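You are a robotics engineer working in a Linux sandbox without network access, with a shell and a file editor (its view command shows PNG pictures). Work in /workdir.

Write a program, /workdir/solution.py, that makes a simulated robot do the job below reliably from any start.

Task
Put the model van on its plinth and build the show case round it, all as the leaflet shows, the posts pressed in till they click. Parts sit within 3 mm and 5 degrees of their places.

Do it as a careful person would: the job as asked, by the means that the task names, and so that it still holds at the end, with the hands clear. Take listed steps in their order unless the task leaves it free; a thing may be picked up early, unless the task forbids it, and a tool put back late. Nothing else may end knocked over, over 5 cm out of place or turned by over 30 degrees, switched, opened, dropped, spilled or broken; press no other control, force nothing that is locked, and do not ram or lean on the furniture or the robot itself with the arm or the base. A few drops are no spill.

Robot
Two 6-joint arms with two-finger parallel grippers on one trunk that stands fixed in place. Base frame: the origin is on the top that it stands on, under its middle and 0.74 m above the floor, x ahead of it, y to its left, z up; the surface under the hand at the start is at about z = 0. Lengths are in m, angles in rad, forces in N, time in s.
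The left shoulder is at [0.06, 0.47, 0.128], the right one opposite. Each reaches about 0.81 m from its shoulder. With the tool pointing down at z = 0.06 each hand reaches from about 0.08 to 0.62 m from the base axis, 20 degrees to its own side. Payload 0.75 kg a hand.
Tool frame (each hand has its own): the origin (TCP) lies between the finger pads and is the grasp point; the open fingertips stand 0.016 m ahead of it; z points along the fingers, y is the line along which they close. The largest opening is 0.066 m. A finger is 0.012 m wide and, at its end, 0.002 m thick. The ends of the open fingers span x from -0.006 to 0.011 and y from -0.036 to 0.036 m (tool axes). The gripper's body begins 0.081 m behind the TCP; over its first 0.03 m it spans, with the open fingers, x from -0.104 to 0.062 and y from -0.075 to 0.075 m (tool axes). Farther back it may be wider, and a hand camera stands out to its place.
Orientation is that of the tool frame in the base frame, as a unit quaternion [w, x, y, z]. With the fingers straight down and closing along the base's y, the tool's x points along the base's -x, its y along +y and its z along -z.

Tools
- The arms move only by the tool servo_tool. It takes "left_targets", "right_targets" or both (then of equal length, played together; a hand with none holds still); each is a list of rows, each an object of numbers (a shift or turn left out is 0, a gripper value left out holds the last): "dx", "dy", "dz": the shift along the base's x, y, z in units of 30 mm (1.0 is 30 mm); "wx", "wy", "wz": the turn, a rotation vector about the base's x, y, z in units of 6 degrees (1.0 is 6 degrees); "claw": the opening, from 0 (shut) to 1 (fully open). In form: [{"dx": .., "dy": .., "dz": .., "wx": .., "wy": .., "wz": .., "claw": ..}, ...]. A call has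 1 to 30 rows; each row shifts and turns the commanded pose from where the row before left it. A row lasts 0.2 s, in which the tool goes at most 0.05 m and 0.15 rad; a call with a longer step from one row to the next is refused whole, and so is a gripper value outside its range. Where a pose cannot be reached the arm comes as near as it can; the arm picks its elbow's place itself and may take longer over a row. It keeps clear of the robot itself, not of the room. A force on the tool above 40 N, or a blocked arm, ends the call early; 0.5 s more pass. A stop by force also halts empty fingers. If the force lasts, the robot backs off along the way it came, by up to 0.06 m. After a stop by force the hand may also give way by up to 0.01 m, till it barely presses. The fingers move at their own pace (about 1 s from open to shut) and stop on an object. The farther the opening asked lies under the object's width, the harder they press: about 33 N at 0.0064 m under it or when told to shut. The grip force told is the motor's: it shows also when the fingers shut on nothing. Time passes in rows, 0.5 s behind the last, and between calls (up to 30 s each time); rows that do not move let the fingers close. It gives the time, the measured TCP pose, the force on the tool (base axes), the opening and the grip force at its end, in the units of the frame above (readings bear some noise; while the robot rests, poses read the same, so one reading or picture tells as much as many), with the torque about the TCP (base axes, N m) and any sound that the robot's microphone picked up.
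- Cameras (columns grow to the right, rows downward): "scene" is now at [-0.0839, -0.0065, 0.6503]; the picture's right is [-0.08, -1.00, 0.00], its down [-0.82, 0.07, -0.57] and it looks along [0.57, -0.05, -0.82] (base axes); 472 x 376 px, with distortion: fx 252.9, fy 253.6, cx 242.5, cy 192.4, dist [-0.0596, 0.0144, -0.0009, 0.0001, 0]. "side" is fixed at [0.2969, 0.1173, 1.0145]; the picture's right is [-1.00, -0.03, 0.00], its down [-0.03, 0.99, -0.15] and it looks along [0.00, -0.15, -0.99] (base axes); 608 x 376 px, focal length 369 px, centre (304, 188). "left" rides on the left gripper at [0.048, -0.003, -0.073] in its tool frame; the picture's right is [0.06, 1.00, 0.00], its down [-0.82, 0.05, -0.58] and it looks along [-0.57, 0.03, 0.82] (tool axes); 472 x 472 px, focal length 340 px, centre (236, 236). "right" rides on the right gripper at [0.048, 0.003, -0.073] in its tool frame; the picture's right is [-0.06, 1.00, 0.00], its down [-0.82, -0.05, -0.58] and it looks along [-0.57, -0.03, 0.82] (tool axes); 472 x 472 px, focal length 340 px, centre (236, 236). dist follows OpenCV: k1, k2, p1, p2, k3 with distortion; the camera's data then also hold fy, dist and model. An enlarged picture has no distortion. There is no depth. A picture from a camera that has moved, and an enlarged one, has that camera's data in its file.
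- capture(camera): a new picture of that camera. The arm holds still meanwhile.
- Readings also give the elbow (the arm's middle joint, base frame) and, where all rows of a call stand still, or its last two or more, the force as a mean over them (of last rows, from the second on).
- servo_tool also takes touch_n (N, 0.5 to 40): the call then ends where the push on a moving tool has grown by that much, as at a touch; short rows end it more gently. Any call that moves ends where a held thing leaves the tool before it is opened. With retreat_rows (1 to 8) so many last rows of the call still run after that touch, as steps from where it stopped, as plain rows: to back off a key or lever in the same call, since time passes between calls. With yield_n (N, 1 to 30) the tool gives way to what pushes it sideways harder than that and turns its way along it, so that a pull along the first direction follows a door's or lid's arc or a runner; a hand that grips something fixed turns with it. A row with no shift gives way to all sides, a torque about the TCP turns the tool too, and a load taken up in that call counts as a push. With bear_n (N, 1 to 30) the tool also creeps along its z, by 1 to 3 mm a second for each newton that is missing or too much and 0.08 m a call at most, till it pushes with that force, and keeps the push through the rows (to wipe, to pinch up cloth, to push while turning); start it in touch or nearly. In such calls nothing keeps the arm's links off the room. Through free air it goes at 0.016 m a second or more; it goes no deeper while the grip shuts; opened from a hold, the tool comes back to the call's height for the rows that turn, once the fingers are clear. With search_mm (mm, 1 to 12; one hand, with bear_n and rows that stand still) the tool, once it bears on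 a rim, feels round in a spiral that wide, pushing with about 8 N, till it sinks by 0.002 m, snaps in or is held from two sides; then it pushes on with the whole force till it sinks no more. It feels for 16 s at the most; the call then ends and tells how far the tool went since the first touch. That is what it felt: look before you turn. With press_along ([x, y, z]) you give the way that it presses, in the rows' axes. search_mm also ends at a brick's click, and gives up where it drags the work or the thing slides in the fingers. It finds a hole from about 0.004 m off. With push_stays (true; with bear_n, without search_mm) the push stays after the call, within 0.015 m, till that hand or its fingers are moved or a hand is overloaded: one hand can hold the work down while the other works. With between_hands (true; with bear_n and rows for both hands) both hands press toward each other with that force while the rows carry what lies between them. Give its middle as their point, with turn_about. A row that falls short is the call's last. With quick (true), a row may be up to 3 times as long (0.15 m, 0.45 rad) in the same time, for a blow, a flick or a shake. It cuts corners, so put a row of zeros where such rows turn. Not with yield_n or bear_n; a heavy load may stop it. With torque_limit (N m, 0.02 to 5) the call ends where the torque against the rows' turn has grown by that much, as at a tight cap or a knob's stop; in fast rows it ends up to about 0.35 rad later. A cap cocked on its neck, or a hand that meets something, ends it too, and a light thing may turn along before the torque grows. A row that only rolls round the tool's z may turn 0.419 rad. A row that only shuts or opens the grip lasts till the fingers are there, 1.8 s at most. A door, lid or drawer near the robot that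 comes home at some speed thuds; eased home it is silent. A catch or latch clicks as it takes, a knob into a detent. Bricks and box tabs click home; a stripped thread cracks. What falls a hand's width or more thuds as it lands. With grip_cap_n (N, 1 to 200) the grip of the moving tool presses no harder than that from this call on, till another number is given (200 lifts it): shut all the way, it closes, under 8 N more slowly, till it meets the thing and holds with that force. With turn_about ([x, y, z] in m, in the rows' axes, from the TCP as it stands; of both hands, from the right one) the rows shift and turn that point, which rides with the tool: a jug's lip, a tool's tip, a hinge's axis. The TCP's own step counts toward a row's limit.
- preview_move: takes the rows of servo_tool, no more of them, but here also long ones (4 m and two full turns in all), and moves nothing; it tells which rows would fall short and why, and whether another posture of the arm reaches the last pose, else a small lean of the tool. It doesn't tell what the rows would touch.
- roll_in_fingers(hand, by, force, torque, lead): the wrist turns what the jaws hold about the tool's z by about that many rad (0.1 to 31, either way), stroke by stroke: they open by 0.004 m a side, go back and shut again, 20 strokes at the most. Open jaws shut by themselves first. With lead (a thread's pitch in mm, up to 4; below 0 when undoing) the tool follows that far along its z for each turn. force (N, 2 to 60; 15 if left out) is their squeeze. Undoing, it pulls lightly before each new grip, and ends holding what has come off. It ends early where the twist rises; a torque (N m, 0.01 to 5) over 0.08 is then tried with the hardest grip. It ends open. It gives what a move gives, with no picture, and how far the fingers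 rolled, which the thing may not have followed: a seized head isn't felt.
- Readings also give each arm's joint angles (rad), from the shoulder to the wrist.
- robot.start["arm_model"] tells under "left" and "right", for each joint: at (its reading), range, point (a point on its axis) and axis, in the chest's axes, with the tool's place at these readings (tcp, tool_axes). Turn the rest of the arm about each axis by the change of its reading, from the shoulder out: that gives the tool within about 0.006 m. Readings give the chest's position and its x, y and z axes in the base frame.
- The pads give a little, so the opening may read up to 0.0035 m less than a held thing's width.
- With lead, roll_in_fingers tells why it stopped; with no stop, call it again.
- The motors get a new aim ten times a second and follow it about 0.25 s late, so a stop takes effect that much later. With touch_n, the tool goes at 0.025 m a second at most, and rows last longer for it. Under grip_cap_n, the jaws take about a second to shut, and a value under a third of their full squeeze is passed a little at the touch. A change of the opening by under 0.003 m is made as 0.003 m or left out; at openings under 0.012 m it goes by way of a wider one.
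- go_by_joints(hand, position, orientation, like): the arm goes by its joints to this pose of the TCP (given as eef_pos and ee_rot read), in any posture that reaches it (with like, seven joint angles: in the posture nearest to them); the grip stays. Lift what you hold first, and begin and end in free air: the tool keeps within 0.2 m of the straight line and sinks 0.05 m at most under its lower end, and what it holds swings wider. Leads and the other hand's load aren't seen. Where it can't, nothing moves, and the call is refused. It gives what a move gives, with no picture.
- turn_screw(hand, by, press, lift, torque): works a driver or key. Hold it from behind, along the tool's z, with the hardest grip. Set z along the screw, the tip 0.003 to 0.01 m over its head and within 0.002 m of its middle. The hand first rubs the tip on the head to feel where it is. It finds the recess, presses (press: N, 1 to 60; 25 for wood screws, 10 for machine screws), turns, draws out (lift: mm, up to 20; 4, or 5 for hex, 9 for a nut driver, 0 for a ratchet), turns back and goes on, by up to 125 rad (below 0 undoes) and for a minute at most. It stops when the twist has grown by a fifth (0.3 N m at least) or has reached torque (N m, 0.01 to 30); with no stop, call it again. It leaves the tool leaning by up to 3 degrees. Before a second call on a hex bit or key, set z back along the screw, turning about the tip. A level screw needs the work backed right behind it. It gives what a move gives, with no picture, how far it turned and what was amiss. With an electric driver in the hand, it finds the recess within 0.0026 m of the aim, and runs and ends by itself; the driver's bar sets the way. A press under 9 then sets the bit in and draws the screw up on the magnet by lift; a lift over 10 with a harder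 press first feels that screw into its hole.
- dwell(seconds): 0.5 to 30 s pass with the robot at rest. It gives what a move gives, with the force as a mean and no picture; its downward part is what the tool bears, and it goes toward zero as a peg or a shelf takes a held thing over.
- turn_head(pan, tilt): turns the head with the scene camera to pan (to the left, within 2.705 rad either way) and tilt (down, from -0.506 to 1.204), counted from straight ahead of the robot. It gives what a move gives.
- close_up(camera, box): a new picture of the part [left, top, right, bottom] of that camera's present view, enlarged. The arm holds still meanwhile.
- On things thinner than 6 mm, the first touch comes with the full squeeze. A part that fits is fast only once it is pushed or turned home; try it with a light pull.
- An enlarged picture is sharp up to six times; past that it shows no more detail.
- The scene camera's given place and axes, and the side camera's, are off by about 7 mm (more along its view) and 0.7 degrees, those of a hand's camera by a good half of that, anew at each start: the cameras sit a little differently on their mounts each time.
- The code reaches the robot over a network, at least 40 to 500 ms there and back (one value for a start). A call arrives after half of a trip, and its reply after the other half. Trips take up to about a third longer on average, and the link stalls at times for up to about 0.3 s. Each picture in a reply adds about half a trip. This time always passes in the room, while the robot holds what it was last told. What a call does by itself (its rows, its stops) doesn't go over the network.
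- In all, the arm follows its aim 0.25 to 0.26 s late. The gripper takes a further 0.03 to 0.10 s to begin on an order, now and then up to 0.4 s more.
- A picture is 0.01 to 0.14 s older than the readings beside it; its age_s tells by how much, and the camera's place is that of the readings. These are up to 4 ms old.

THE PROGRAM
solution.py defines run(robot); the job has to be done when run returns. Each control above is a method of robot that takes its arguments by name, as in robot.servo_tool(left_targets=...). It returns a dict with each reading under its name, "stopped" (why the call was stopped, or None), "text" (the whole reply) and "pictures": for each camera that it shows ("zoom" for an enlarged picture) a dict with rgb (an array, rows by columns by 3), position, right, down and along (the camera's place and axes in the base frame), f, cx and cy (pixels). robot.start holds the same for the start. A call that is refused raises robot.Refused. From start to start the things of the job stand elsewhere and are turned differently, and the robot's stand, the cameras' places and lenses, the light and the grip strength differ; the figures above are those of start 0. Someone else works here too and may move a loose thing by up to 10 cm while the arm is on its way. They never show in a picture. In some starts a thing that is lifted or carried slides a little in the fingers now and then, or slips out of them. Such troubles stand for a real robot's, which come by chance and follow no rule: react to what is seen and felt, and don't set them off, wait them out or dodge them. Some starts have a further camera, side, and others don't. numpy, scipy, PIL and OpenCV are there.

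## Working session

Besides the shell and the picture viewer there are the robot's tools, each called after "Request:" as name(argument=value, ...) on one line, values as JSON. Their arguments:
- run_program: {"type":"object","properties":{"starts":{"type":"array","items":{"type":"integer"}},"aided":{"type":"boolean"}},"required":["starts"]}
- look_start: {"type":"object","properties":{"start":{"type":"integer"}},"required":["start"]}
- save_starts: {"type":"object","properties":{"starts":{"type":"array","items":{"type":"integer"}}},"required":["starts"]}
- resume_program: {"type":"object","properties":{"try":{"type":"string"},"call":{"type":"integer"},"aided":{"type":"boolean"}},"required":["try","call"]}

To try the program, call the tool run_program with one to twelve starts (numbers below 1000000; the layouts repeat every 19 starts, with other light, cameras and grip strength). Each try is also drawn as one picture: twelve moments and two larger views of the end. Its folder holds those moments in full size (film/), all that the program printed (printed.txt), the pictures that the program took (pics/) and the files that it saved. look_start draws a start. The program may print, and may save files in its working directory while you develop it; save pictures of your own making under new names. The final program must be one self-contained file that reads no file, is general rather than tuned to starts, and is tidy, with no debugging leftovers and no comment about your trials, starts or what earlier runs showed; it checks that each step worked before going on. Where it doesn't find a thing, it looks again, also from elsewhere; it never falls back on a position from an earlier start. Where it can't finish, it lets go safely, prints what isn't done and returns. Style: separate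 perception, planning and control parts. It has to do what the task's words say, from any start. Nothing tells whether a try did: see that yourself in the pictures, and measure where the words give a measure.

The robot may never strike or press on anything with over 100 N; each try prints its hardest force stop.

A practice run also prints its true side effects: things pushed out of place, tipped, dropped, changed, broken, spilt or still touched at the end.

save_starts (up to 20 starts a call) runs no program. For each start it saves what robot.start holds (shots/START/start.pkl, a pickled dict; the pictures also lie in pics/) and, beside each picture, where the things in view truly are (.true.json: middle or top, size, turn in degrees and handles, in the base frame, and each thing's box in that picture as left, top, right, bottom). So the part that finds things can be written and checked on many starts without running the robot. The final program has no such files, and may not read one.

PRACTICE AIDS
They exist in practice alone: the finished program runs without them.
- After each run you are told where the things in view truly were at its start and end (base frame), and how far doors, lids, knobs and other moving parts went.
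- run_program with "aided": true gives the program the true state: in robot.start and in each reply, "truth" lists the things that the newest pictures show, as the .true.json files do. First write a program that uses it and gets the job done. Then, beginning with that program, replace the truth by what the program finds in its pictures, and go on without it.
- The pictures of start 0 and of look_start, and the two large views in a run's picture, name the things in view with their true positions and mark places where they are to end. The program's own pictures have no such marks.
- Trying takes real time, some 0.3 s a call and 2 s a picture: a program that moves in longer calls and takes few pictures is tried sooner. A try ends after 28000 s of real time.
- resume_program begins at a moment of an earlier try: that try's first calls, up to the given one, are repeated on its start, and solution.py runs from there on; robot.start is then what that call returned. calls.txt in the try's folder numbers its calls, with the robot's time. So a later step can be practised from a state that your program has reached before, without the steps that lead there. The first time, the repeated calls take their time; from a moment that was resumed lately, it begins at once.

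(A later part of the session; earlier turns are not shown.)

```bash
cd /workdir && wc -l src/*.py dbg.py build.py && cat build.py res.sh x2.py && cat src/a_geom.py src/b_model.py
```

```text
  151 src/a_geom.py
  275 src/b_model.py
  311 src/c_track.py
  384 src/d_see.py
  181 src/e_plan.py
  116 src/f_arm.py
  189 src/g_job.py
  101 dbg.py
    6 build.py
 1714 total
import glob,sys
def source(): return ''.join(open(f).read() for f in sorted(glob.glob('/workdir/src/*.py')))
if __name__=='__main__':
    s=source()
    if len(sys.argv)>1: s+='\n\n'+open(sys.argv[1]).read()
    open('/workdir/solution.py','w').write(s); compile(s,'solution.py','exec'); print(len(s.split('\n')),'lines')
#!/bin/bash
# res.sh RUN CALL : builds a solution.py that resumes from a saved state
cat > /tmp/res.py <<EOF
exec(open('/workdir/dbg.py').read())
def run(robot):
    b=load(recorded(robot),'$1',$2)
    ${3:-b.build()}
EOF
python build.py /tmp/res.py
exec(open('/workdir/dbg.py').read())
"""Puts the model van on its plinth and builds the show case round it.

Parts of this file:
  geometry    poses and the arms' kinematics
  models      shapes of the kit's parts and of the hand
  perception  fits those shapes to the edges in the pictures
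  planning    picks hand, grasp and route for each part
  control     moves the arms and carries out the leaflet's steps

World poses are 4 x 4 matrices in the board's frame: the origin lies on the table under the
plinth's middle, x points away from the name plate, y to the left, z up.
"""
import itertools
import math
from typing import NamedTuple

import cv2
import numpy as np
from scipy.ndimage import gaussian_filter1d, maximum_filter1d
from scipy.spatial import ConvexHull
from scipy.spatial.transform import Rotation

MM = 1e-3
DEG = np.pi / 180
UP = np.array([0.0, 0.0, 1.0])


# ======================================================================================
# Geometry
# ======================================================================================

def turn(vector):
    return cv2.Rodrigues(np.asarray(vector, float))[0]


def about_y(angle):
    c, s = math.cos(angle), math.sin(angle)
    return np.array([[c, 0, s], [0, 1, 0], [-s, 0, c]])


def about_z(angle):
    c, s = math.cos(angle), math.sin(angle)
    return np.array([[c, -s, 0], [s, c, 0], [0, 0, 1]])


def turn_vector(rot):
    return Rotation.from_matrix(rot).as_rotvec()


def pose(position=(0, 0, 0), rot=None):
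    T = np.eye(4)
    T[:3, 3] = position
    if rot is not None:
        T[:3, :3] = rot
    return T


def flat_pose(x, y, z, yaw=0.0):
    return pose((x, y, z), about_z(yaw))


def inverse(T):
    return pose(-T[:3, :3].T @ T[:3, 3], T[:3, :3].T)


def apply(T, points):
    return np.asarray(points, float) @ T[:3, :3].T + T[:3, 3]


def shifted(T, shift):
    return pose(T[:3, 3] + shift, T[:3, :3])


def raised(T, height):
    return shifted(T, (0, 0, height))


def nudged(T, step):
    """T shifted by step[:3] and turned about its own origin by step[3:], in the outer axes."""
    return pose(T[:3, 3] + step[:3], turn(step[3:]) @ T[:3, :3])


def gap(goal, T):
    """The step that nudges T to goal."""
    return np.r_[goal[:3, 3] - T[:3, 3], turn_vector(goal[:3, :3] @ T[:3, :3].T)]


def local_step(step):
    return pose(step[:3], turn(step[3:]))


def cross_matrix(v):
    return np.array([[0, -v[2], v[1]], [v[2], 0, -v[0]], [-v[1], v[0], 0]])


def nearest_rotation(matrix):
    u, _, vt = np.linalg.svd(matrix)
    return u @ vt


def yaw_of(T):
    return np.arctan2(T[1, 0] - T[0, 1], T[0, 0] + T[1, 1])


def lean_of(T):
    return np.arccos(np.clip(T[2, 2], -1, 1))


def norm(v):
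    return float(np.linalg.norm(v))


def spread(shift, angle):
    """Six standard deviations, from a shift's and a turn's (one number or three each)."""
    return np.r_[np.broadcast_to(shift, 3), np.broadcast_to(angle, 3)].astype(float)


class Kinematics:
    """An arm in the base frame. Its joints: waist, shoulder, elbow, forearm roll, wrist bend, wrist roll."""

    def __init__(self, model, chest):
        self.shoulder, elbow, wrist = (np.array(model["point"])[k] + chest for k in (1, 3, 5))
        self.lengths = norm(elbow - self.shoulder), norm(wrist - elbow), norm(model["tcp"] + chest - wrist)

    def chain(self, q):
        """The frames of upper arm, forearm and tool, each with its z along the link."""
        upper = pose(self.shoulder, about_z(q[0]) @ about_y(q[1]))
        fore = upper @ pose((0, 0, self.lengths[0]), about_y(q[2]) @ about_z(q[3]))
        wrist = fore @ pose((0, 0, self.lengths[1]), about_y(q[4]) @ about_z(q[5]))
        return upper, fore, wrist @ pose((0, 0, self.lengths[2]))

    def forward(self, q):
        return self.chain(q)[2]

    def jacobian(self, q):
        upper, fore, tool = self.chain(q)
        wrist = apply(fore, (0, 0, self.lengths[1]))
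        points = np.array([self.shoulder, self.shoulder, fore[:3, 3], wrist, wrist, wrist])
        axes = np.array([UP, upper[:3, 1], upper[:3, 1], fore[:3, 2], fore[:3, 1], tool[:3, 2]])
        return np.vstack([np.cross(axes, tool[:3, 3] - points).T, axes.T])

    def solve(self, tool):
        """The joint angles with the elbow up; out of reach, those of the stretched arm."""
        upper, fore, hand = self.lengths
        x, y, z = tool[:3, 3] - hand * tool[:3, 2] - self.shoulder
        elbow = math.acos(max(-1, min(1, (x * x + y * y + z * z - upper ** 2 - fore ** 2) / (2 * upper * fore))))
        shoulder = math.atan2(math.hypot(x, y), z) - math.atan2(fore * math.sin(elbow), upper + fore * math.cos(elbow))
        waist = math.atan2(y, x)
        rest = (about_z(waist) @ about_y(shoulder + elbow)).T @ tool[:3, :3]
        return np.array([waist, shoulder, elbow, math.atan2(rest[1, 2], rest[0, 2]),
                         math.acos(max(-1, min(1, rest[2, 2]))), math.atan2(rest[2, 1], -rest[2, 0])])


# ======================================================================================
# Models
# ======================================================================================

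MATERIALS = {
    "room": (190, 165, 125), "mat": (150, 185, 220), "rim": (70, 55, 35), "paper": (215, 215, 210),
    "walnut": (112, 78, 58), "walnut side": (55, 45, 42), "hole": (45, 30, 22),
    "beech": (205, 168, 115), "beech side": (115, 92, 55), "post": (24, 27, 32), "finger": (48, 46, 43),
    "frame": (52, 62, 62), "teal": (32, 105, 100), "cream": (225, 217, 203), "tyre": (22, 22, 24),
    "hub": (160, 175, 190), "brass": (140, 98, 18), "glass": (120, 145, 150), "hidden": (0, 0, 0),
}
MATERIAL = {name: k for k, name in enumerate(MATERIALS)}
COLOURS = np.array(list(MATERIALS.values()), float)


def edge_tables():
    """For each pair of materials: the direction of the change in colour, and how far to trust it."""
    change = COLOURS[None] - COLOURS[:, None]
    grey = change.mean(2, keepdims=True)
    contrast = grey + 2.5 * (change - grey)
    contrast /= np.linalg.norm(contrast, axis=2, keepdims=True) + 1e-9
    trust = (np.linalg.norm(change, axis=2) > 45).astype(float)
    for first, second, value in (
            ("room", "beech", 0), ("room", "beech side", 0), ("room", "cream", 0), ("paper", "mat", 0),
            ("walnut side", "mat", 0.15), ("beech side", "mat", 0.15), ("walnut side", "walnut", 0),
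            ("rim", "room", 0.1), ("hole", "walnut", 0.3), ("frame", "post", 0), ("frame", "tyre", 0),
            ("frame", "walnut", 0.3), ("glass", "mat", 0), ("hidden", None, 0)):
        rows, columns = MATERIAL[first], slice(None) if second is None else MATERIAL[second]
        trust[rows, columns] = trust[columns, rows] = value
    return contrast, trust


CONTRAST, EDGE_TRUST = edge_tables()


class Solid:
    """A convex solid round some corners (mm); side is the material of the faces that don't look up."""

    def __init__(self, corners, material, side=None, traced=True):
        self.corners = np.asarray(corners, float) * MM
        hull = ConvexHull(self.corners)
        planes, face = np.unique(np.round(hull.equations, 6) + 0.0, axis=0, return_inverse=True)
        self.normals, self.offsets = planes[:, :3], -planes[:, 3]
        self.materials = np.where(self.normals[:, 2] > 0.5, MATERIAL[material], MATERIAL[side or material])
        pairs = {tuple(sorted(np.delete(simplex, k))) for i, simplex in enumerate(hull.simplices) for k in range(3)
                 if face[i] != face[hull.neighbors[i, k]]}
        self.lines = self.corners[np.array(sorted(pairs))] if traced and material != "hidden" else np.zeros((0, 2, 3))


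class Shape:
    """Solids for looking at, lines to trace besides their edges, and eight-cornered blocks to keep clear of."""

    def __init__(self, solids, bulk=None, lines=()):
        self.solids = solids
        self.lines = np.concatenate([solid.lines for solid in solids] + [np.reshape(lines, (-1, 2, 3)) * MM])
        self.bulk = np.array([solid.corners for solid in solids]) if bulk is None else np.array(bulk, float) * MM
        corners = self.bulk.reshape(-1, 3)
        self.middle = (corners.min(0) + corners.max(0)) / 2


class Frame:
    """A pose that may ride on another frame."""

    def __init__(self, T, parent=None):
        self.parent, self.local = parent, np.array(T)

    @property
    def T(self):
        return self.local if self.parent is None else self.parent.T @ self.local

    @T.setter
    def T(self, T):
        self.local = T if self.parent is None else inverse(self.parent.T) @ T

    def rides_on(self, frame):
        return self is frame or (self.parent is not None and self.parent.rides_on(frame))

    def attach(self, parent):
        T, self.parent = self.T, parent
        self.T = T


class Body(Frame):
    def __init__(self, name, shape, T, parent=None):
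        super().__init__(T, parent)
        self.name, self.shape = name, shape

    def bulk(self, T=None):
        return apply(self.T if T is None else T, self.shape.bulk)

    def corners(self, T=None):
        return self.bulk(T).reshape(-1, 3)

    def middle(self):
        return apply(self.T, self.shape.middle)


def block(xs, ys, zs):
    return np.array(list(itertools.product(xs, ys, zs)), float)


def slab(x, y, half_x, half_y, zs):
    return block((x - half_x, x + half_x), (y - half_y, y + half_y), zs)


def rounded(half_x, rear, front, z, radius):
    """The corners of a level rectangle with rounded corners."""
    return [(side * (half_x - a), y, z) for side in (-1, 1)
            for a, b in ((0, radius), (0.3 * radius, 0.3 * radius), (radius, 0)) for y in (rear + b, front - b)]


def circle(radius, count):
    return [(radius * math.cos(a), radius * math.sin(a)) for a in np.arange(count) * 2 * np.pi / count]


# The kit's measures, in millimetres.
MAT_TOP, PLINTH_TOP, RACK_FLOOR, SOCKET_FLOOR, CASE_TOP = 8, 28, 9, 17, 89
SOCKETS = ((45, -80), (-45, -80), (45, 80), (-45, 80))
POST_RACK = ((90, 161), (90, 211), (90, 261), (90, 311))
LONG_RACKS, SHORT_RACKS = ((30, -236), (115, -236)), ((-58, -178), (-58, -300))
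LONG_HALF, SHORT_HALF, PANE_HEIGHT, POST_HEIGHT = 75.4, 40.4, 60.4, 72


def board_shape():
    racks = [slab(90, 236, 13.95, 91.9, (MAT_TOP, 19))]
    racks += [slab(x, y, 8.92, half + 6.45, (MAT_TOP, 21))
              for places, half in ((LONG_RACKS, LONG_HALF), (SHORT_RACKS, SHORT_HALF)) for x, y in places]
    return Shape([Solid(slab(20, 0, 144.8, 369.7, (0, MAT_TOP)), "mat", "rim")]
                 + [Solid(rack, "beech", "beech side") for rack in racks])


def plinth_shape():
    body = slab(0, 0, 58.9, 93.9, (MAT_TOP, PLINTH_TOP))
    holes = [Solid(slab(x, y, 7.55, 7.55, (PLINTH_TOP - 1, PLINTH_TOP + 0.002)), "hole") for x, y in SOCKETS]
    return Shape([Solid(body, "walnut", "walnut side")] + holes, [body])


def leaflet_shape():
    sheet = [(x + behind, y, z) for x, z in ((0, 1), (152, 264)) for y in (-210, 210) for behind in (0, 2)]
    return Shape([Solid(sheet, "paper")])


def post_shape():
    """A foot, and on it a core with four ribs; the grooves between them widen at the top."""
    ribs = [np.vstack([block((2 * a, 6.88 * a), (2 * b, 6.88 * b), (11, POST_HEIGHT - 4)),
                       block((3.25 * a, 6.88 * a), (3.25 * b, 6.88 * b), (POST_HEIGHT,))])
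            for a in (-1, 1) for b in (-1, 1)]
    trunk = [slab(0, 0, 6.88, 6.88, (0, 11)), slab(0, 0, 3.25, 3.25, (11, POST_HEIGHT))]
    return Shape([Solid(corners, "post") for corners in trunk + ribs], [slab(0, 0, 7, 7, (0, POST_HEIGHT))])


def pane_shape(half):
    bars = (((-half, half), (0, 4.2)), ((-half, half), (PANE_HEIGHT - 4.2, PANE_HEIGHT)),
            ((-half, 4.2 - half), (0, PANE_HEIGHT)), ((half - 4.2, half), (0, PANE_HEIGHT)))
    return Shape([Solid(block((-1.47, 1.47), ys, zs), "frame") for ys, zs in bars],
                 [slab(0, 0, 1.5, half, (0, PANE_HEIGHT))])


def lid_shape():
    frame = slab(0, 0, 56.1, 91.1, (0, 9.5))
    knob = [(x, y, z) for radius, z in ((7.5, 9.5), (9.2, 27), (8.7, 29.5)) for x, y in circle(radius, 16)]
    return Shape([Solid(frame, "walnut", "walnut side"), Solid(slab(0, 0, 36.6, 71.6, (8.5, 9.502)), "glass"),
                  Solid(knob, "brass")], [frame, slab(0, 0, 9, 9, (9.5, 30))])


def van_shape():
    """The van with its bonnet toward y and its origin on the ground between the wheels."""
    body = rounded(22.9, -59.2, 57.7, 7.7, 2) + rounded(22.9, -59.2, 57.7, 23.3, 2) + rounded(22.9, -59.2, 49.2, 28, 2)
    cabin = rounded(21.5, -58.4, 28.1, 28, 3) + rounded(21.5, -55.6, 20.1, 44.4, 3) + rounded(19.4, -53.5, 18, 46.5, 3)
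    screen = [(x, y - inset, z) for x in (-17.6, 17.6) for y, z in ((28.12, 28), (21.24, 42.1)) for inset in (0, 1)]
    solids = [Solid(body, "teal"), Solid(cabin, "cream"), Solid(screen, "tyre")]
    solids += [Solid(slab(0, y, 21, 2, (7, 12)), "hidden") for y in (-60, 59)]
    for side in (-1, 1):
        window = ((-5.1, 29.5), (22.4, 29.5), (-5.1, 41.5), (16.6, 41.5))
        solids.append(Solid([(side * x, y, z) for x in (20.5, 21.51) for y, z in window], "tyre"))
        for axle in (-35.1, 35.1):
            for radius, xs, material in ((9.1, (17, 23.95), "tyre"), (6.3, (23, 23.96), "hub")):
                solids.append(Solid([(side * x, axle + y, 9.3 + z) for x in xs for y, z in circle(radius, 12)], material))
    return Shape(solids, [block((-24, 24), (-62, 60), (0, 28)), block((-21.5, 21.5), (-58, 28), (28, 47))])


def finger_shape(side):
    """A finger in the hand's frame, with the hand shut."""
    tip = np.array([(7.9, 0, 14.4), (-2.04, 0, 14.4), (7.9, 1.7, 14.4), (-2.04, 1.7, 14.4)]) * (1, side, 1)
    base = np.array([(31.5, 6.6, -50), (-25.65, 6.6, -50), (20.35, 30.8, -50), (-14.5, 30.8, -50)]) * (1, side, 1)
    slant = base - tip
    return Shape([Solid(np.vstack([tip, tip + 1.27 * slant]), "finger", traced=False)],
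                 lines=[tip[:2], (tip[1], tip[1] + 0.6 * slant[1]), (tip[2], tip[2] + 0.4 * slant[2])])


def hidden_shape(*blocks):
    return Shape([Solid(corners, "hidden") for corners in blocks])


BOARD, PLINTH, LEAFLET = board_shape(), plinth_shape(), leaflet_shape()
FINGERS = {side: finger_shape(side) for side in (-1, 1)}
PALM = hidden_shape(block((-35, 35), (-75, 75), (-115, -81)), block((-104, -30), (-28, 28), (-135, -81)),
                    block((30, 62), (-22, 22), (-115, -78)), block((-40, 35), (-40, 40), (-235, -115)))
UPPER_ARM, FOREARM = hidden_shape(slab(-10, 0, 55, 45, (0, 330))), hidden_shape(slab(0, 0, 32, 42, (-30, 320)))


class Kind(NamedTuple):
    """A kind of part. It is gripped across its x, or at any of turns equal steps round its z."""
    name: str
    shape: Shape
    colours: tuple      # the materials to find it by, the most telling first
    likeness: int       # how many turns round z leave it the same
    turns: int
    width: float        # between the pads
    opening: float      # of the fingers round it
    grip_height: float
    grip_offsets: tuple
    depth: float        # how far it sinks into its place


VAN = Kind("van", van_shape(), ("teal", "cream"), 1, 2, 45 * MM, 62 * MM, 30 * MM, (-5 * MM,), 2 * MM)
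POST = Kind("post", post_shape(), ("post",), 4, 4, 14 * MM, 32 * MM, 62 * MM, (0,), 11 * MM)
LONG_PANE = Kind("long pane", pane_shape(LONG_HALF), ("frame",), 2, 2, 3 * MM, 20 * MM, 56 * MM, (0,), 61 * MM)
SHORT_PANE = Kind("short pane", pane_shape(SHORT_HALF), ("frame",), 2, 2, 3 * MM, 20 * MM, 56 * MM,
                  (0, -15 * MM, 15 * MM), 61 * MM)
LID = Kind("lid", lid_shape(), ("walnut", "brass"), 2, 24, 18 * MM, 40 * MM, 28 * MM, (0,), 4 * MM)


class Part(Body):
    def __init__(self, kind, T):
        super().__init__(kind.name, kind.shape, T)
        self.kind, self.installed = kind, False


def spot(x, y, z, yaw=0.0):
    return flat_pose(x * MM, y * MM, z * MM, yaw)


class Place(Frame):
    """Where the leaflet wants a part, on the plinth."""

    def __init__(self, name, kind, T, plinth):
        super().__init__(T, plinth)
        self.name, self.kind, self.part = name, kind, None


CORNERS = ("back right", "front right", "back left", "front left")
LEAFLET_ORDER = ([("van", VAN, spot(0, 1, PLINTH_TOP - 2))]
                 + [(f"{corner} post", POST, spot(x, y, SOCKET_FLOOR)) for corner, (x, y) in zip(CORNERS, SOCKETS)]
                 + [("back pane", LONG_PANE, spot(45, 0, PLINTH_TOP)),
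                    ("left pane", SHORT_PANE, spot(0, 80, PLINTH_TOP, 90 * DEG)),
                    ("right pane", SHORT_PANE, spot(0, -80, PLINTH_TOP, 90 * DEG)),
                    ("front pane", LONG_PANE, spot(-45, 0, PLINTH_TOP)),
                    ("lid", LID, spot(0, 0, CASE_TOP - 4))])


class Bench:
    """What is believed to be where."""

    def __init__(self):
        self.board, self.plinth = Body("board", BOARD, pose()), Body("plinth", PLINTH, pose())
        self.fixtures = [self.board, self.plinth]
        self.parts = [Part(kind, spot(x, y, RACK_FLOOR)) for kind, places in (
            (POST, POST_RACK), (LONG_PANE, LONG_RACKS), (SHORT_PANE, SHORT_RACKS)) for x, y in places]
        self.places = [Place(*step, self.plinth) for step in LEAFLET_ORDER]

    def loose(self, kind):
        return [part for part in self.parts if part.kind is kind and not part.installed]

    def bodies(self):
        return self.fixtures + self.parts

    def floor(self, point):
        """The height of the plinth, the mat or the table under a point."""
        for corners in (self.plinth.corners(), self.board.bulk()[0]):
            if (point[:2] > corners.min(0)[:2]).all() and (point[:2] < corners.max(0)[:2]).all():
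                return corners[:, 2].max()
        return 0.0
```

```bash
cd /workdir && cat src/c_track.py
```

```text
# ======================================================================================
# Perception: fitting the models to pictures
# ======================================================================================

class View:
    """A picture without distortion, and the frame of the camera that took it."""

    def __init__(self, picture, camera):
        self.rgb = picture["rgb"].astype(np.float32)
        self.f = float(picture["f"])
        self.centre = np.array([picture["cx"], picture["cy"]], float) - 0.5
        self.size = np.array(self.rgb.shape[1::-1])
        self.camera = camera

    def pixels(self, points):
        return points[..., :2] / points[..., 2:] * self.f + self.centre

    def project(self, points):
        return self.pixels(apply(inverse(self.camera.T), points))

    def mask(self, blocks, grown=0):
        """Which pixels the blocks cover."""
        mask = np.zeros(self.size[::-1], np.uint8)
        for corners in blocks:
            seen = apply(inverse(self.camera.T), corners)
            if seen[:, 2].max() > 20 * MM:
                seen[:, 2] = seen[:, 2].clip(20 * MM)
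                cv2.fillConvexPoly(mask, cv2.convexHull(np.rint(self.pixels(seen)).astype(np.int32)), 1)
        return cv2.dilate(mask, np.ones((2 * grown + 1,) * 2)) > 0

    def rays(self, pixels):
        return np.c_[(pixels - self.centre) / self.f, np.ones(len(pixels))]

    def shows(self, pixels, margin=0):
        return ((pixels >= margin) & (pixels <= self.size - 1 - margin)).all(-1)

    def colours(self, pixels):
        grid = pixels.astype(np.float32).reshape(len(pixels), -1, 2)
        found = cv2.remap(self.rgb, grid[..., 0], grid[..., 1], cv2.INTER_LINEAR, borderMode=cv2.BORDER_REPLICATE)
        return found.reshape(pixels.shape[:-1] + (3,))


def stated_camera(picture):
    axes = np.array([picture["right"], picture["down"], picture["along"]], float).T
    return pose(picture["position"], nearest_rotation(axes))


def cast(view, bodies, pixels):
    """For each pixel, of the nearest modelled surface: depth, body's index, material and how squarely it's seen."""
    rays = view.rays(pixels)
    depth, owner, material = np.full(len(rays), np.inf), np.full(len(rays), -1), np.zeros(len(rays), int)
    facing, to_camera = np.ones(len(rays)), inverse(view.camera.T)
    for index, body in enumerate(bodies):
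        T = to_camera @ body.T
        origin, local = inverse(T)[:3, 3], rays @ T[:3, :3]
        for solid in body.shape.solids:
            corners = apply(T, solid.corners)
            if corners[:, 2].max() < 5 * MM:
                continue
            chosen = np.arange(len(rays))
            if corners[:, 2].min() > 2 * MM:
                outline = view.pixels(corners)
                chosen = np.flatnonzero(((pixels >= outline.min(0)) & (pixels <= outline.max(0))).all(1))
            if not len(chosen):
                continue
            slope = local[chosen] @ solid.normals.T
            reach = (solid.offsets - solid.normals @ origin) / np.where(np.abs(slope) < 1e-12, 1e-12, slope)
            entering = np.where(slope < 0, reach, -np.inf)
            near, far = entering.max(1), np.where(slope < 0, np.inf, reach).min(1)
            hit = (near < far) & (near > 0) & (near < depth[chosen])
            chosen = chosen[hit]
            depth[chosen], owner[chosen] = near[hit], index
            face = entering[hit].argmax(1)
            material[chosen], facing[chosen] = solid.materials[face], -slope[hit, face]
    return depth, owner, material, facing


class Edges:
    """Points on the visible model edges of some bodies in one view, with the contrast across each."""

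    def __init__(self, view, bodies, wanted, spacing=5.0, band=2.0):
        self.view, self.bodies = view, bodies
        parts = [self.sample(index, spacing) for index, body in enumerate(bodies) if body in wanted]
        self.body, self.line, self.point, self.direction = (np.concatenate(column) for column in zip(*parts))
        self.project()
        if not len(self.body):
            self.contrast, self.weight = np.zeros((0, 3)), np.zeros(0)
            return
        sides = np.array([-band, -0.05, 0.05, band])
        probes = self.pixel[:, None] + sides[:, None] * self.normal[:, None]
        depth, owner, material, facing = (a.reshape(-1, 4) for a in cast(view, bodies, probes.reshape(-1, 2)))
        own = (owner[:, 1:3] == self.body[:, None]) & (np.abs(depth[:, 1:3] - self.seen[:, 2:]) < 1.5 * MM)
        open_view = depth[:, 1:3].min(1) > self.seen[:, 2] - 1.5 * MM
        trust = EDGE_TRUST[material[:, 1], material[:, 2]]
        clean = (material[:, 0] == material[:, 1]) & (material[:, 3] == material[:, 2])
        self.contrast, self.weight = CONTRAST[material[:, 1], material[:, 2]], trust
        mirroring = ((material == MATERIAL["post"]) & (facing < 0.25)).any(1)
        self.keep(own.any(1) & open_view & clean & ~mirroring & (trust > 0))

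    def sample(self, index, spacing):
        body = self.bodies[index]
        lines = body.shape.lines
        ends = apply(inverse(self.view.camera.T) @ body.T, lines)
        depth = np.maximum(ends[..., 2], 15 * MM)
        length = np.linalg.norm(np.diff(ends[..., :2] / depth[..., None], axis=1)[:, 0], axis=1) * self.view.f
        count = np.where(ends[..., 2].max(1) > 15 * MM, np.minimum(np.round(length / spacing), 400), 0).astype(int)
        line = np.repeat(np.arange(len(lines)), count)
        share = (np.arange(len(line)) - np.repeat(np.cumsum(count) - count, count) + 0.5) / count[line]
        share = share * depth[line, 0] / (share * depth[line, 0] + (1 - share) * depth[line, 1])
        seen = ends[line, 0] + share[:, None] * (ends[line, 1] - ends[line, 0])
        inside = seen[:, 2] > 15 * MM
        inside[inside] = self.view.shows(self.view.pixels(seen[inside]), 4)
        line, share = line[inside], share[inside]
        span = lines[line, 1] - lines[line, 0]
        return (np.full(len(line), index), line + 1000 * index, lines[line, 0] + share[:, None] * span,
                span / np.linalg.norm(span, axis=1)[:, None])

    def keep(self, chosen):
        for name, value in list(vars(self).items()):
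            if isinstance(value, np.ndarray):
                setattr(self, name, value[chosen])

    def project(self):
        poses = np.array([body.T for body in self.bodies])[self.body]
        camera = self.view.camera.T
        self.world = np.einsum("nij,nj->ni", poses[:, :3, :3], self.point) + poses[:, :3, 3]
        self.seen = (self.world - camera[:3, 3]) @ camera[:3, :3]
        self.pixel = self.view.pixels(self.seen)
        along = np.einsum("nij,nj->ni", poses[:, :3, :3], self.direction) @ camera[:3, :3]
        tangent = along[:, :2] - self.seen[:, :2] * along[:, 2:] / self.seen[:, 2:]
        tangent /= np.linalg.norm(tangent, axis=1)[:, None] + 1e-12
        self.normal = np.c_[-tangent[:, 1], tangent[:, 0]]

    def slopes(self, free):
        """How far each point moves across its edge, in pixels, for a step of each free frame."""
        depth = self.seen[:, 2:]
        pull = np.c_[self.normal, -(self.normal * self.seen[:, :2]).sum(1) / depth[:, 0]] * self.view.f / depth
        pull = pull @ self.view.camera.T[:3, :3].T
        slopes = np.zeros((len(pull), 6 * len(free)))
        for k, frame in enumerate(free):
            moves = np.array([body.rides_on(frame) for body in self.bodies], float)[self.body]
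            moves -= self.view.camera.rides_on(frame)
            slopes[:, 6 * k:6 * k + 6] = moves[:, None] * np.c_[pull, np.cross(self.world - frame.T[:3, 3], pull)]
        return slopes

    def scan(self, reach):
        """Reads the picture across each edge: the expected contrast's strength, by offset."""
        step = 0.5 if reach < 12 else 1.0
        self.offsets = tuple(np.arange(-np.ceil(reach) - 2, np.ceil(reach) + 2.01, step))
        self.anchor = self.pixel.copy()
        if not len(self.body):
            self.strength = self.rise = np.zeros((0, len(self.offsets)))
            return
        tangent = np.c_[self.normal[:, 1], -self.normal[:, 0]]
        grid = (self.pixel[:, None, None] + np.array(self.offsets)[:, None, None] * self.normal[:, None, None]
                + np.arange(-1.5, 2)[:, None] * tangent[:, None, None])
        colours = self.view.colours(grid).mean(2)
        self.rise = gaussian_filter1d(np.einsum("nsc,nc->ns", colours, self.contrast), 0.8 / step, order=1) / step
        level = gaussian_filter1d(colours.mean(2), 2.0 / step) + 20
        self.strength = np.where(self.view.shows(grid[:, :, 1], 1), self.rise / level, 0)

    def support(self):
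        """Each offset's vote for being the edge, between 0 and 1."""
        return np.clip((self.strength - FAINT_EDGE) / (CLEAR_EDGE - FAINT_EDGE), 0, 1) ** 0.5 * (
            self.strength / (maximum_filter1d(self.strength, 7, axis=1) + 1e-9)).clip(0, 1) ** 2

    def match(self, reach):
        """Picks for each point the likeliest edge within reach pixels, to a fraction of a pixel."""
        self.scan(reach)
        offsets, rise = np.array(self.offsets), self.rise
        peak = np.zeros(rise.shape, bool)
        peak[:, 1:-1] = (rise[:, 1:-1] >= rise[:, :-2]) & (rise[:, 1:-1] > rise[:, 2:])
        merit = np.where(peak & (np.abs(offsets) <= reach), self.strength, 0) * np.exp(-(offsets / reach) ** 2)
        best, rows = np.clip(merit.argmax(1), 1, len(offsets) - 2), np.arange(len(rise))
        left, mid, right = (rise[rows, best + k] for k in (-1, 0, 1))
        self.target = offsets[best] + (offsets[1] - offsets[0]) * np.clip(
            0.5 * (right - left) / (2 * mid - left - right + 1e-9), -1, 1)
        strength = np.where(merit.max(1, initial=0) > 0, self.strength[rows, best], 0)
        self.quality = np.clip((strength - FAINT_EDGE) / (CLEAR_EDGE - FAINT_EDGE), 0, 1)

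    def misses(self):
        return self.target - ((self.pixel - self.anchor) * self.normal).sum(1)

    def agreement(self, chosen=None):
        """The share of points that lie on an edge of the picture, and the number of points."""
        weight = self.weight * (1 if chosen is None else np.isin(
            self.body, [k for k, body in enumerate(self.bodies) if body in chosen]))
        tolerance = 1.0 + 0.2 * MM * self.view.f / self.seen[:, 2]
        return (weight * (self.quality > 0.1) * (np.abs(self.misses()) < tolerance)).sum(), weight.sum()


FAINT_EDGE, CLEAR_EDGE = 0.012, 0.06


class Belief:
    """What is known of a frame's pose before a fit: it lies at mean in the frame anchor (or the world)."""

    def __init__(self, frame, deviation, anchor=None, mean=None, axes=None):
        self.frame, self.anchor = frame, anchor
        self.mean = inverse(self.origin()) @ frame.T if mean is None else mean
        deviation = np.asarray(deviation, float)
        self.root = np.diag(1 / deviation) if deviation.ndim == 1 else np.linalg.inv(np.linalg.cholesky(deviation))
        if axes is not None:
            self.root = self.root @ np.kron(np.eye(2), axes.T)

    def origin(self):
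        return np.eye(4) if self.anchor is None else self.anchor.T

    def rows(self, free):
        origin = self.origin()
        root = self.root @ np.kron(np.eye(2), origin[:3, :3].T)
        slopes = np.zeros((6, 6 * len(free)))
        for k, frame in enumerate(free):
            moves = float(self.frame.rides_on(frame)) - float(self.anchor is not None and self.anchor.rides_on(frame))
            block = np.eye(6)
            block[:3, 3:] = -cross_matrix(self.frame.T[:3, 3] - frame.T[:3, 3])
            slopes[:, 6 * k:6 * k + 6] = moves * block
        return root @ slopes, root @ gap(origin @ self.mean, self.frame.T)


class Fit:
    """Moves the frames that the beliefs name until the bodies' edges lie on those of the views."""

    def __init__(self, views, bodies, wanted, beliefs):
        self.views, self.bodies, self.wanted, self.beliefs = views, bodies, wanted, beliefs
        self.free = list(dict.fromkeys(belief.frame for belief in beliefs))
        self.edges, self.covariance = [], None

    def prior(self):
        slopes, misses = zip(*(belief.rows(self.free) for belief in self.beliefs))
        return np.vstack(slopes), np.concatenate(misses)

    def step(self, step):
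        for k, frame in enumerate(self.free):
            frame.T = nudged(frame.T, step[6 * k:6 * k + 6])

    def search(self, rounds=2):
        """Votes over the whole range that the beliefs allow; for starts that are many pixels off."""
        rng = np.random.default_rng(0)
        for round_ in range(rounds):
            prior, prior_miss = self.prior()
            root = np.linalg.cholesky(np.linalg.inv(prior.T @ prior)) * (1.0 if round_ == 0 else 0.4)
            tables = []
            for view in self.views:
                edges = Edges(view, self.bodies, self.wanted, spacing=6.0)
                if len(edges.body) > 4:
                    edges.keep(rng.permutation(len(edges.body))[:350])
                    slopes = edges.slopes(self.free) @ root
                    edges.scan(np.clip(3.2 * np.percentile(np.linalg.norm(slopes, axis=1), 80), 12, 90))
                    tables.append((slopes, edges.support(), edges.weight))
            if not tables:
                return self
            widest = max(np.percentile(np.linalg.norm(slopes, axis=1), 70) for slopes, _, _ in tables)
            crowd, tolerance = rng.standard_normal((2500, len(root))) * 1.1, max(widest / 5, 1.5)
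            crowd[0] = 0
            for _ in range(8):
                score = -1.0 * (((crowd @ (prior @ root).T) - prior_miss) ** 2).sum(1)
                for slopes, support, weight in tables:
                    score += self.votes(crowd @ slopes.T, support, tolerance) @ weight
                best = crowd[np.argsort(-score)[:40]]
                pairs = rng.integers(0, len(best), (3, 900))
                crowd = np.vstack([best, best[pairs[0] // 2] + 0.5 * (best[pairs[1]] - best[pairs[2]])
                                   + 0.02 * rng.standard_normal((900, len(root)))])
                tolerance = max(tolerance * 0.7, 1.2)
            self.step(root @ best[0])
        return self

    @staticmethod
    def votes(shifts, support, tolerance):
        table = gaussian_filter1d(maximum_filter1d(support, 2 * int(tolerance) + 1, axis=1), tolerance / 2, axis=1)
        table -= table.mean(1, keepdims=True)
        table[:, [0, -1]] = 0
        index = np.clip(np.rint(shifts + table.shape[1] // 2), 0, table.shape[1] - 1).astype(int)
        return table[np.arange(len(table)), index]

    def refine(self, reaches=(6, 3, 2)):
        for reach in reaches:
            self.edges = [Edges(view, self.bodies, self.wanted, spacing=4.0) for view in self.views]
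            for edges in self.edges:
                edges.match(reach)
            for cut in (reach, 0.6 * reach, 0.4 * reach, 0.4 * reach):
                slopes, misses = self.prior()
                hessian, gradient = slopes.T @ slopes, slopes.T @ misses
                for edges in self.edges:
                    slopes, misses, weight = edges.slopes(self.free), edges.misses(), self.weights(edges, cut)
                    hessian += slopes.T @ (slopes * weight[:, None])
                    gradient += slopes.T @ (misses * weight)
                self.covariance = np.linalg.inv(hessian)
                self.step(self.covariance @ gradient)
                for edges in self.edges:
                    edges.project()
        return self

    @staticmethod
    def weights(edges, cut):
        """Points of one line share that line's error, so together they count for little more than one."""
        scale = edges.view.f / edges.seen[:, 2]
        weight = edges.weight * edges.quality / (1 + (edges.misses() / (cut * 0.5 + 0.05 * MM * scale)) ** 2) ** 2
        _, line, count = np.unique(edges.line, return_inverse=True, return_counts=True)
        return weight / (0.3 ** 2 + count[line] * (0.08 ** 2 + (0.04 * MM * scale) ** 2))

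    def agreement(self, chosen=None):
        """The share of the chosen bodies' edge points that were found, and how many there were."""
        found, total = np.sum([edges.agreement(chosen) for edges in self.edges], axis=0)
        return float(found / max(total, 1e-9)), float(total)

    def uncertainty(self, frame):
        k = 6 * self.free.index(frame)
        return self.covariance[k:k + 6, k:k + 6]
```

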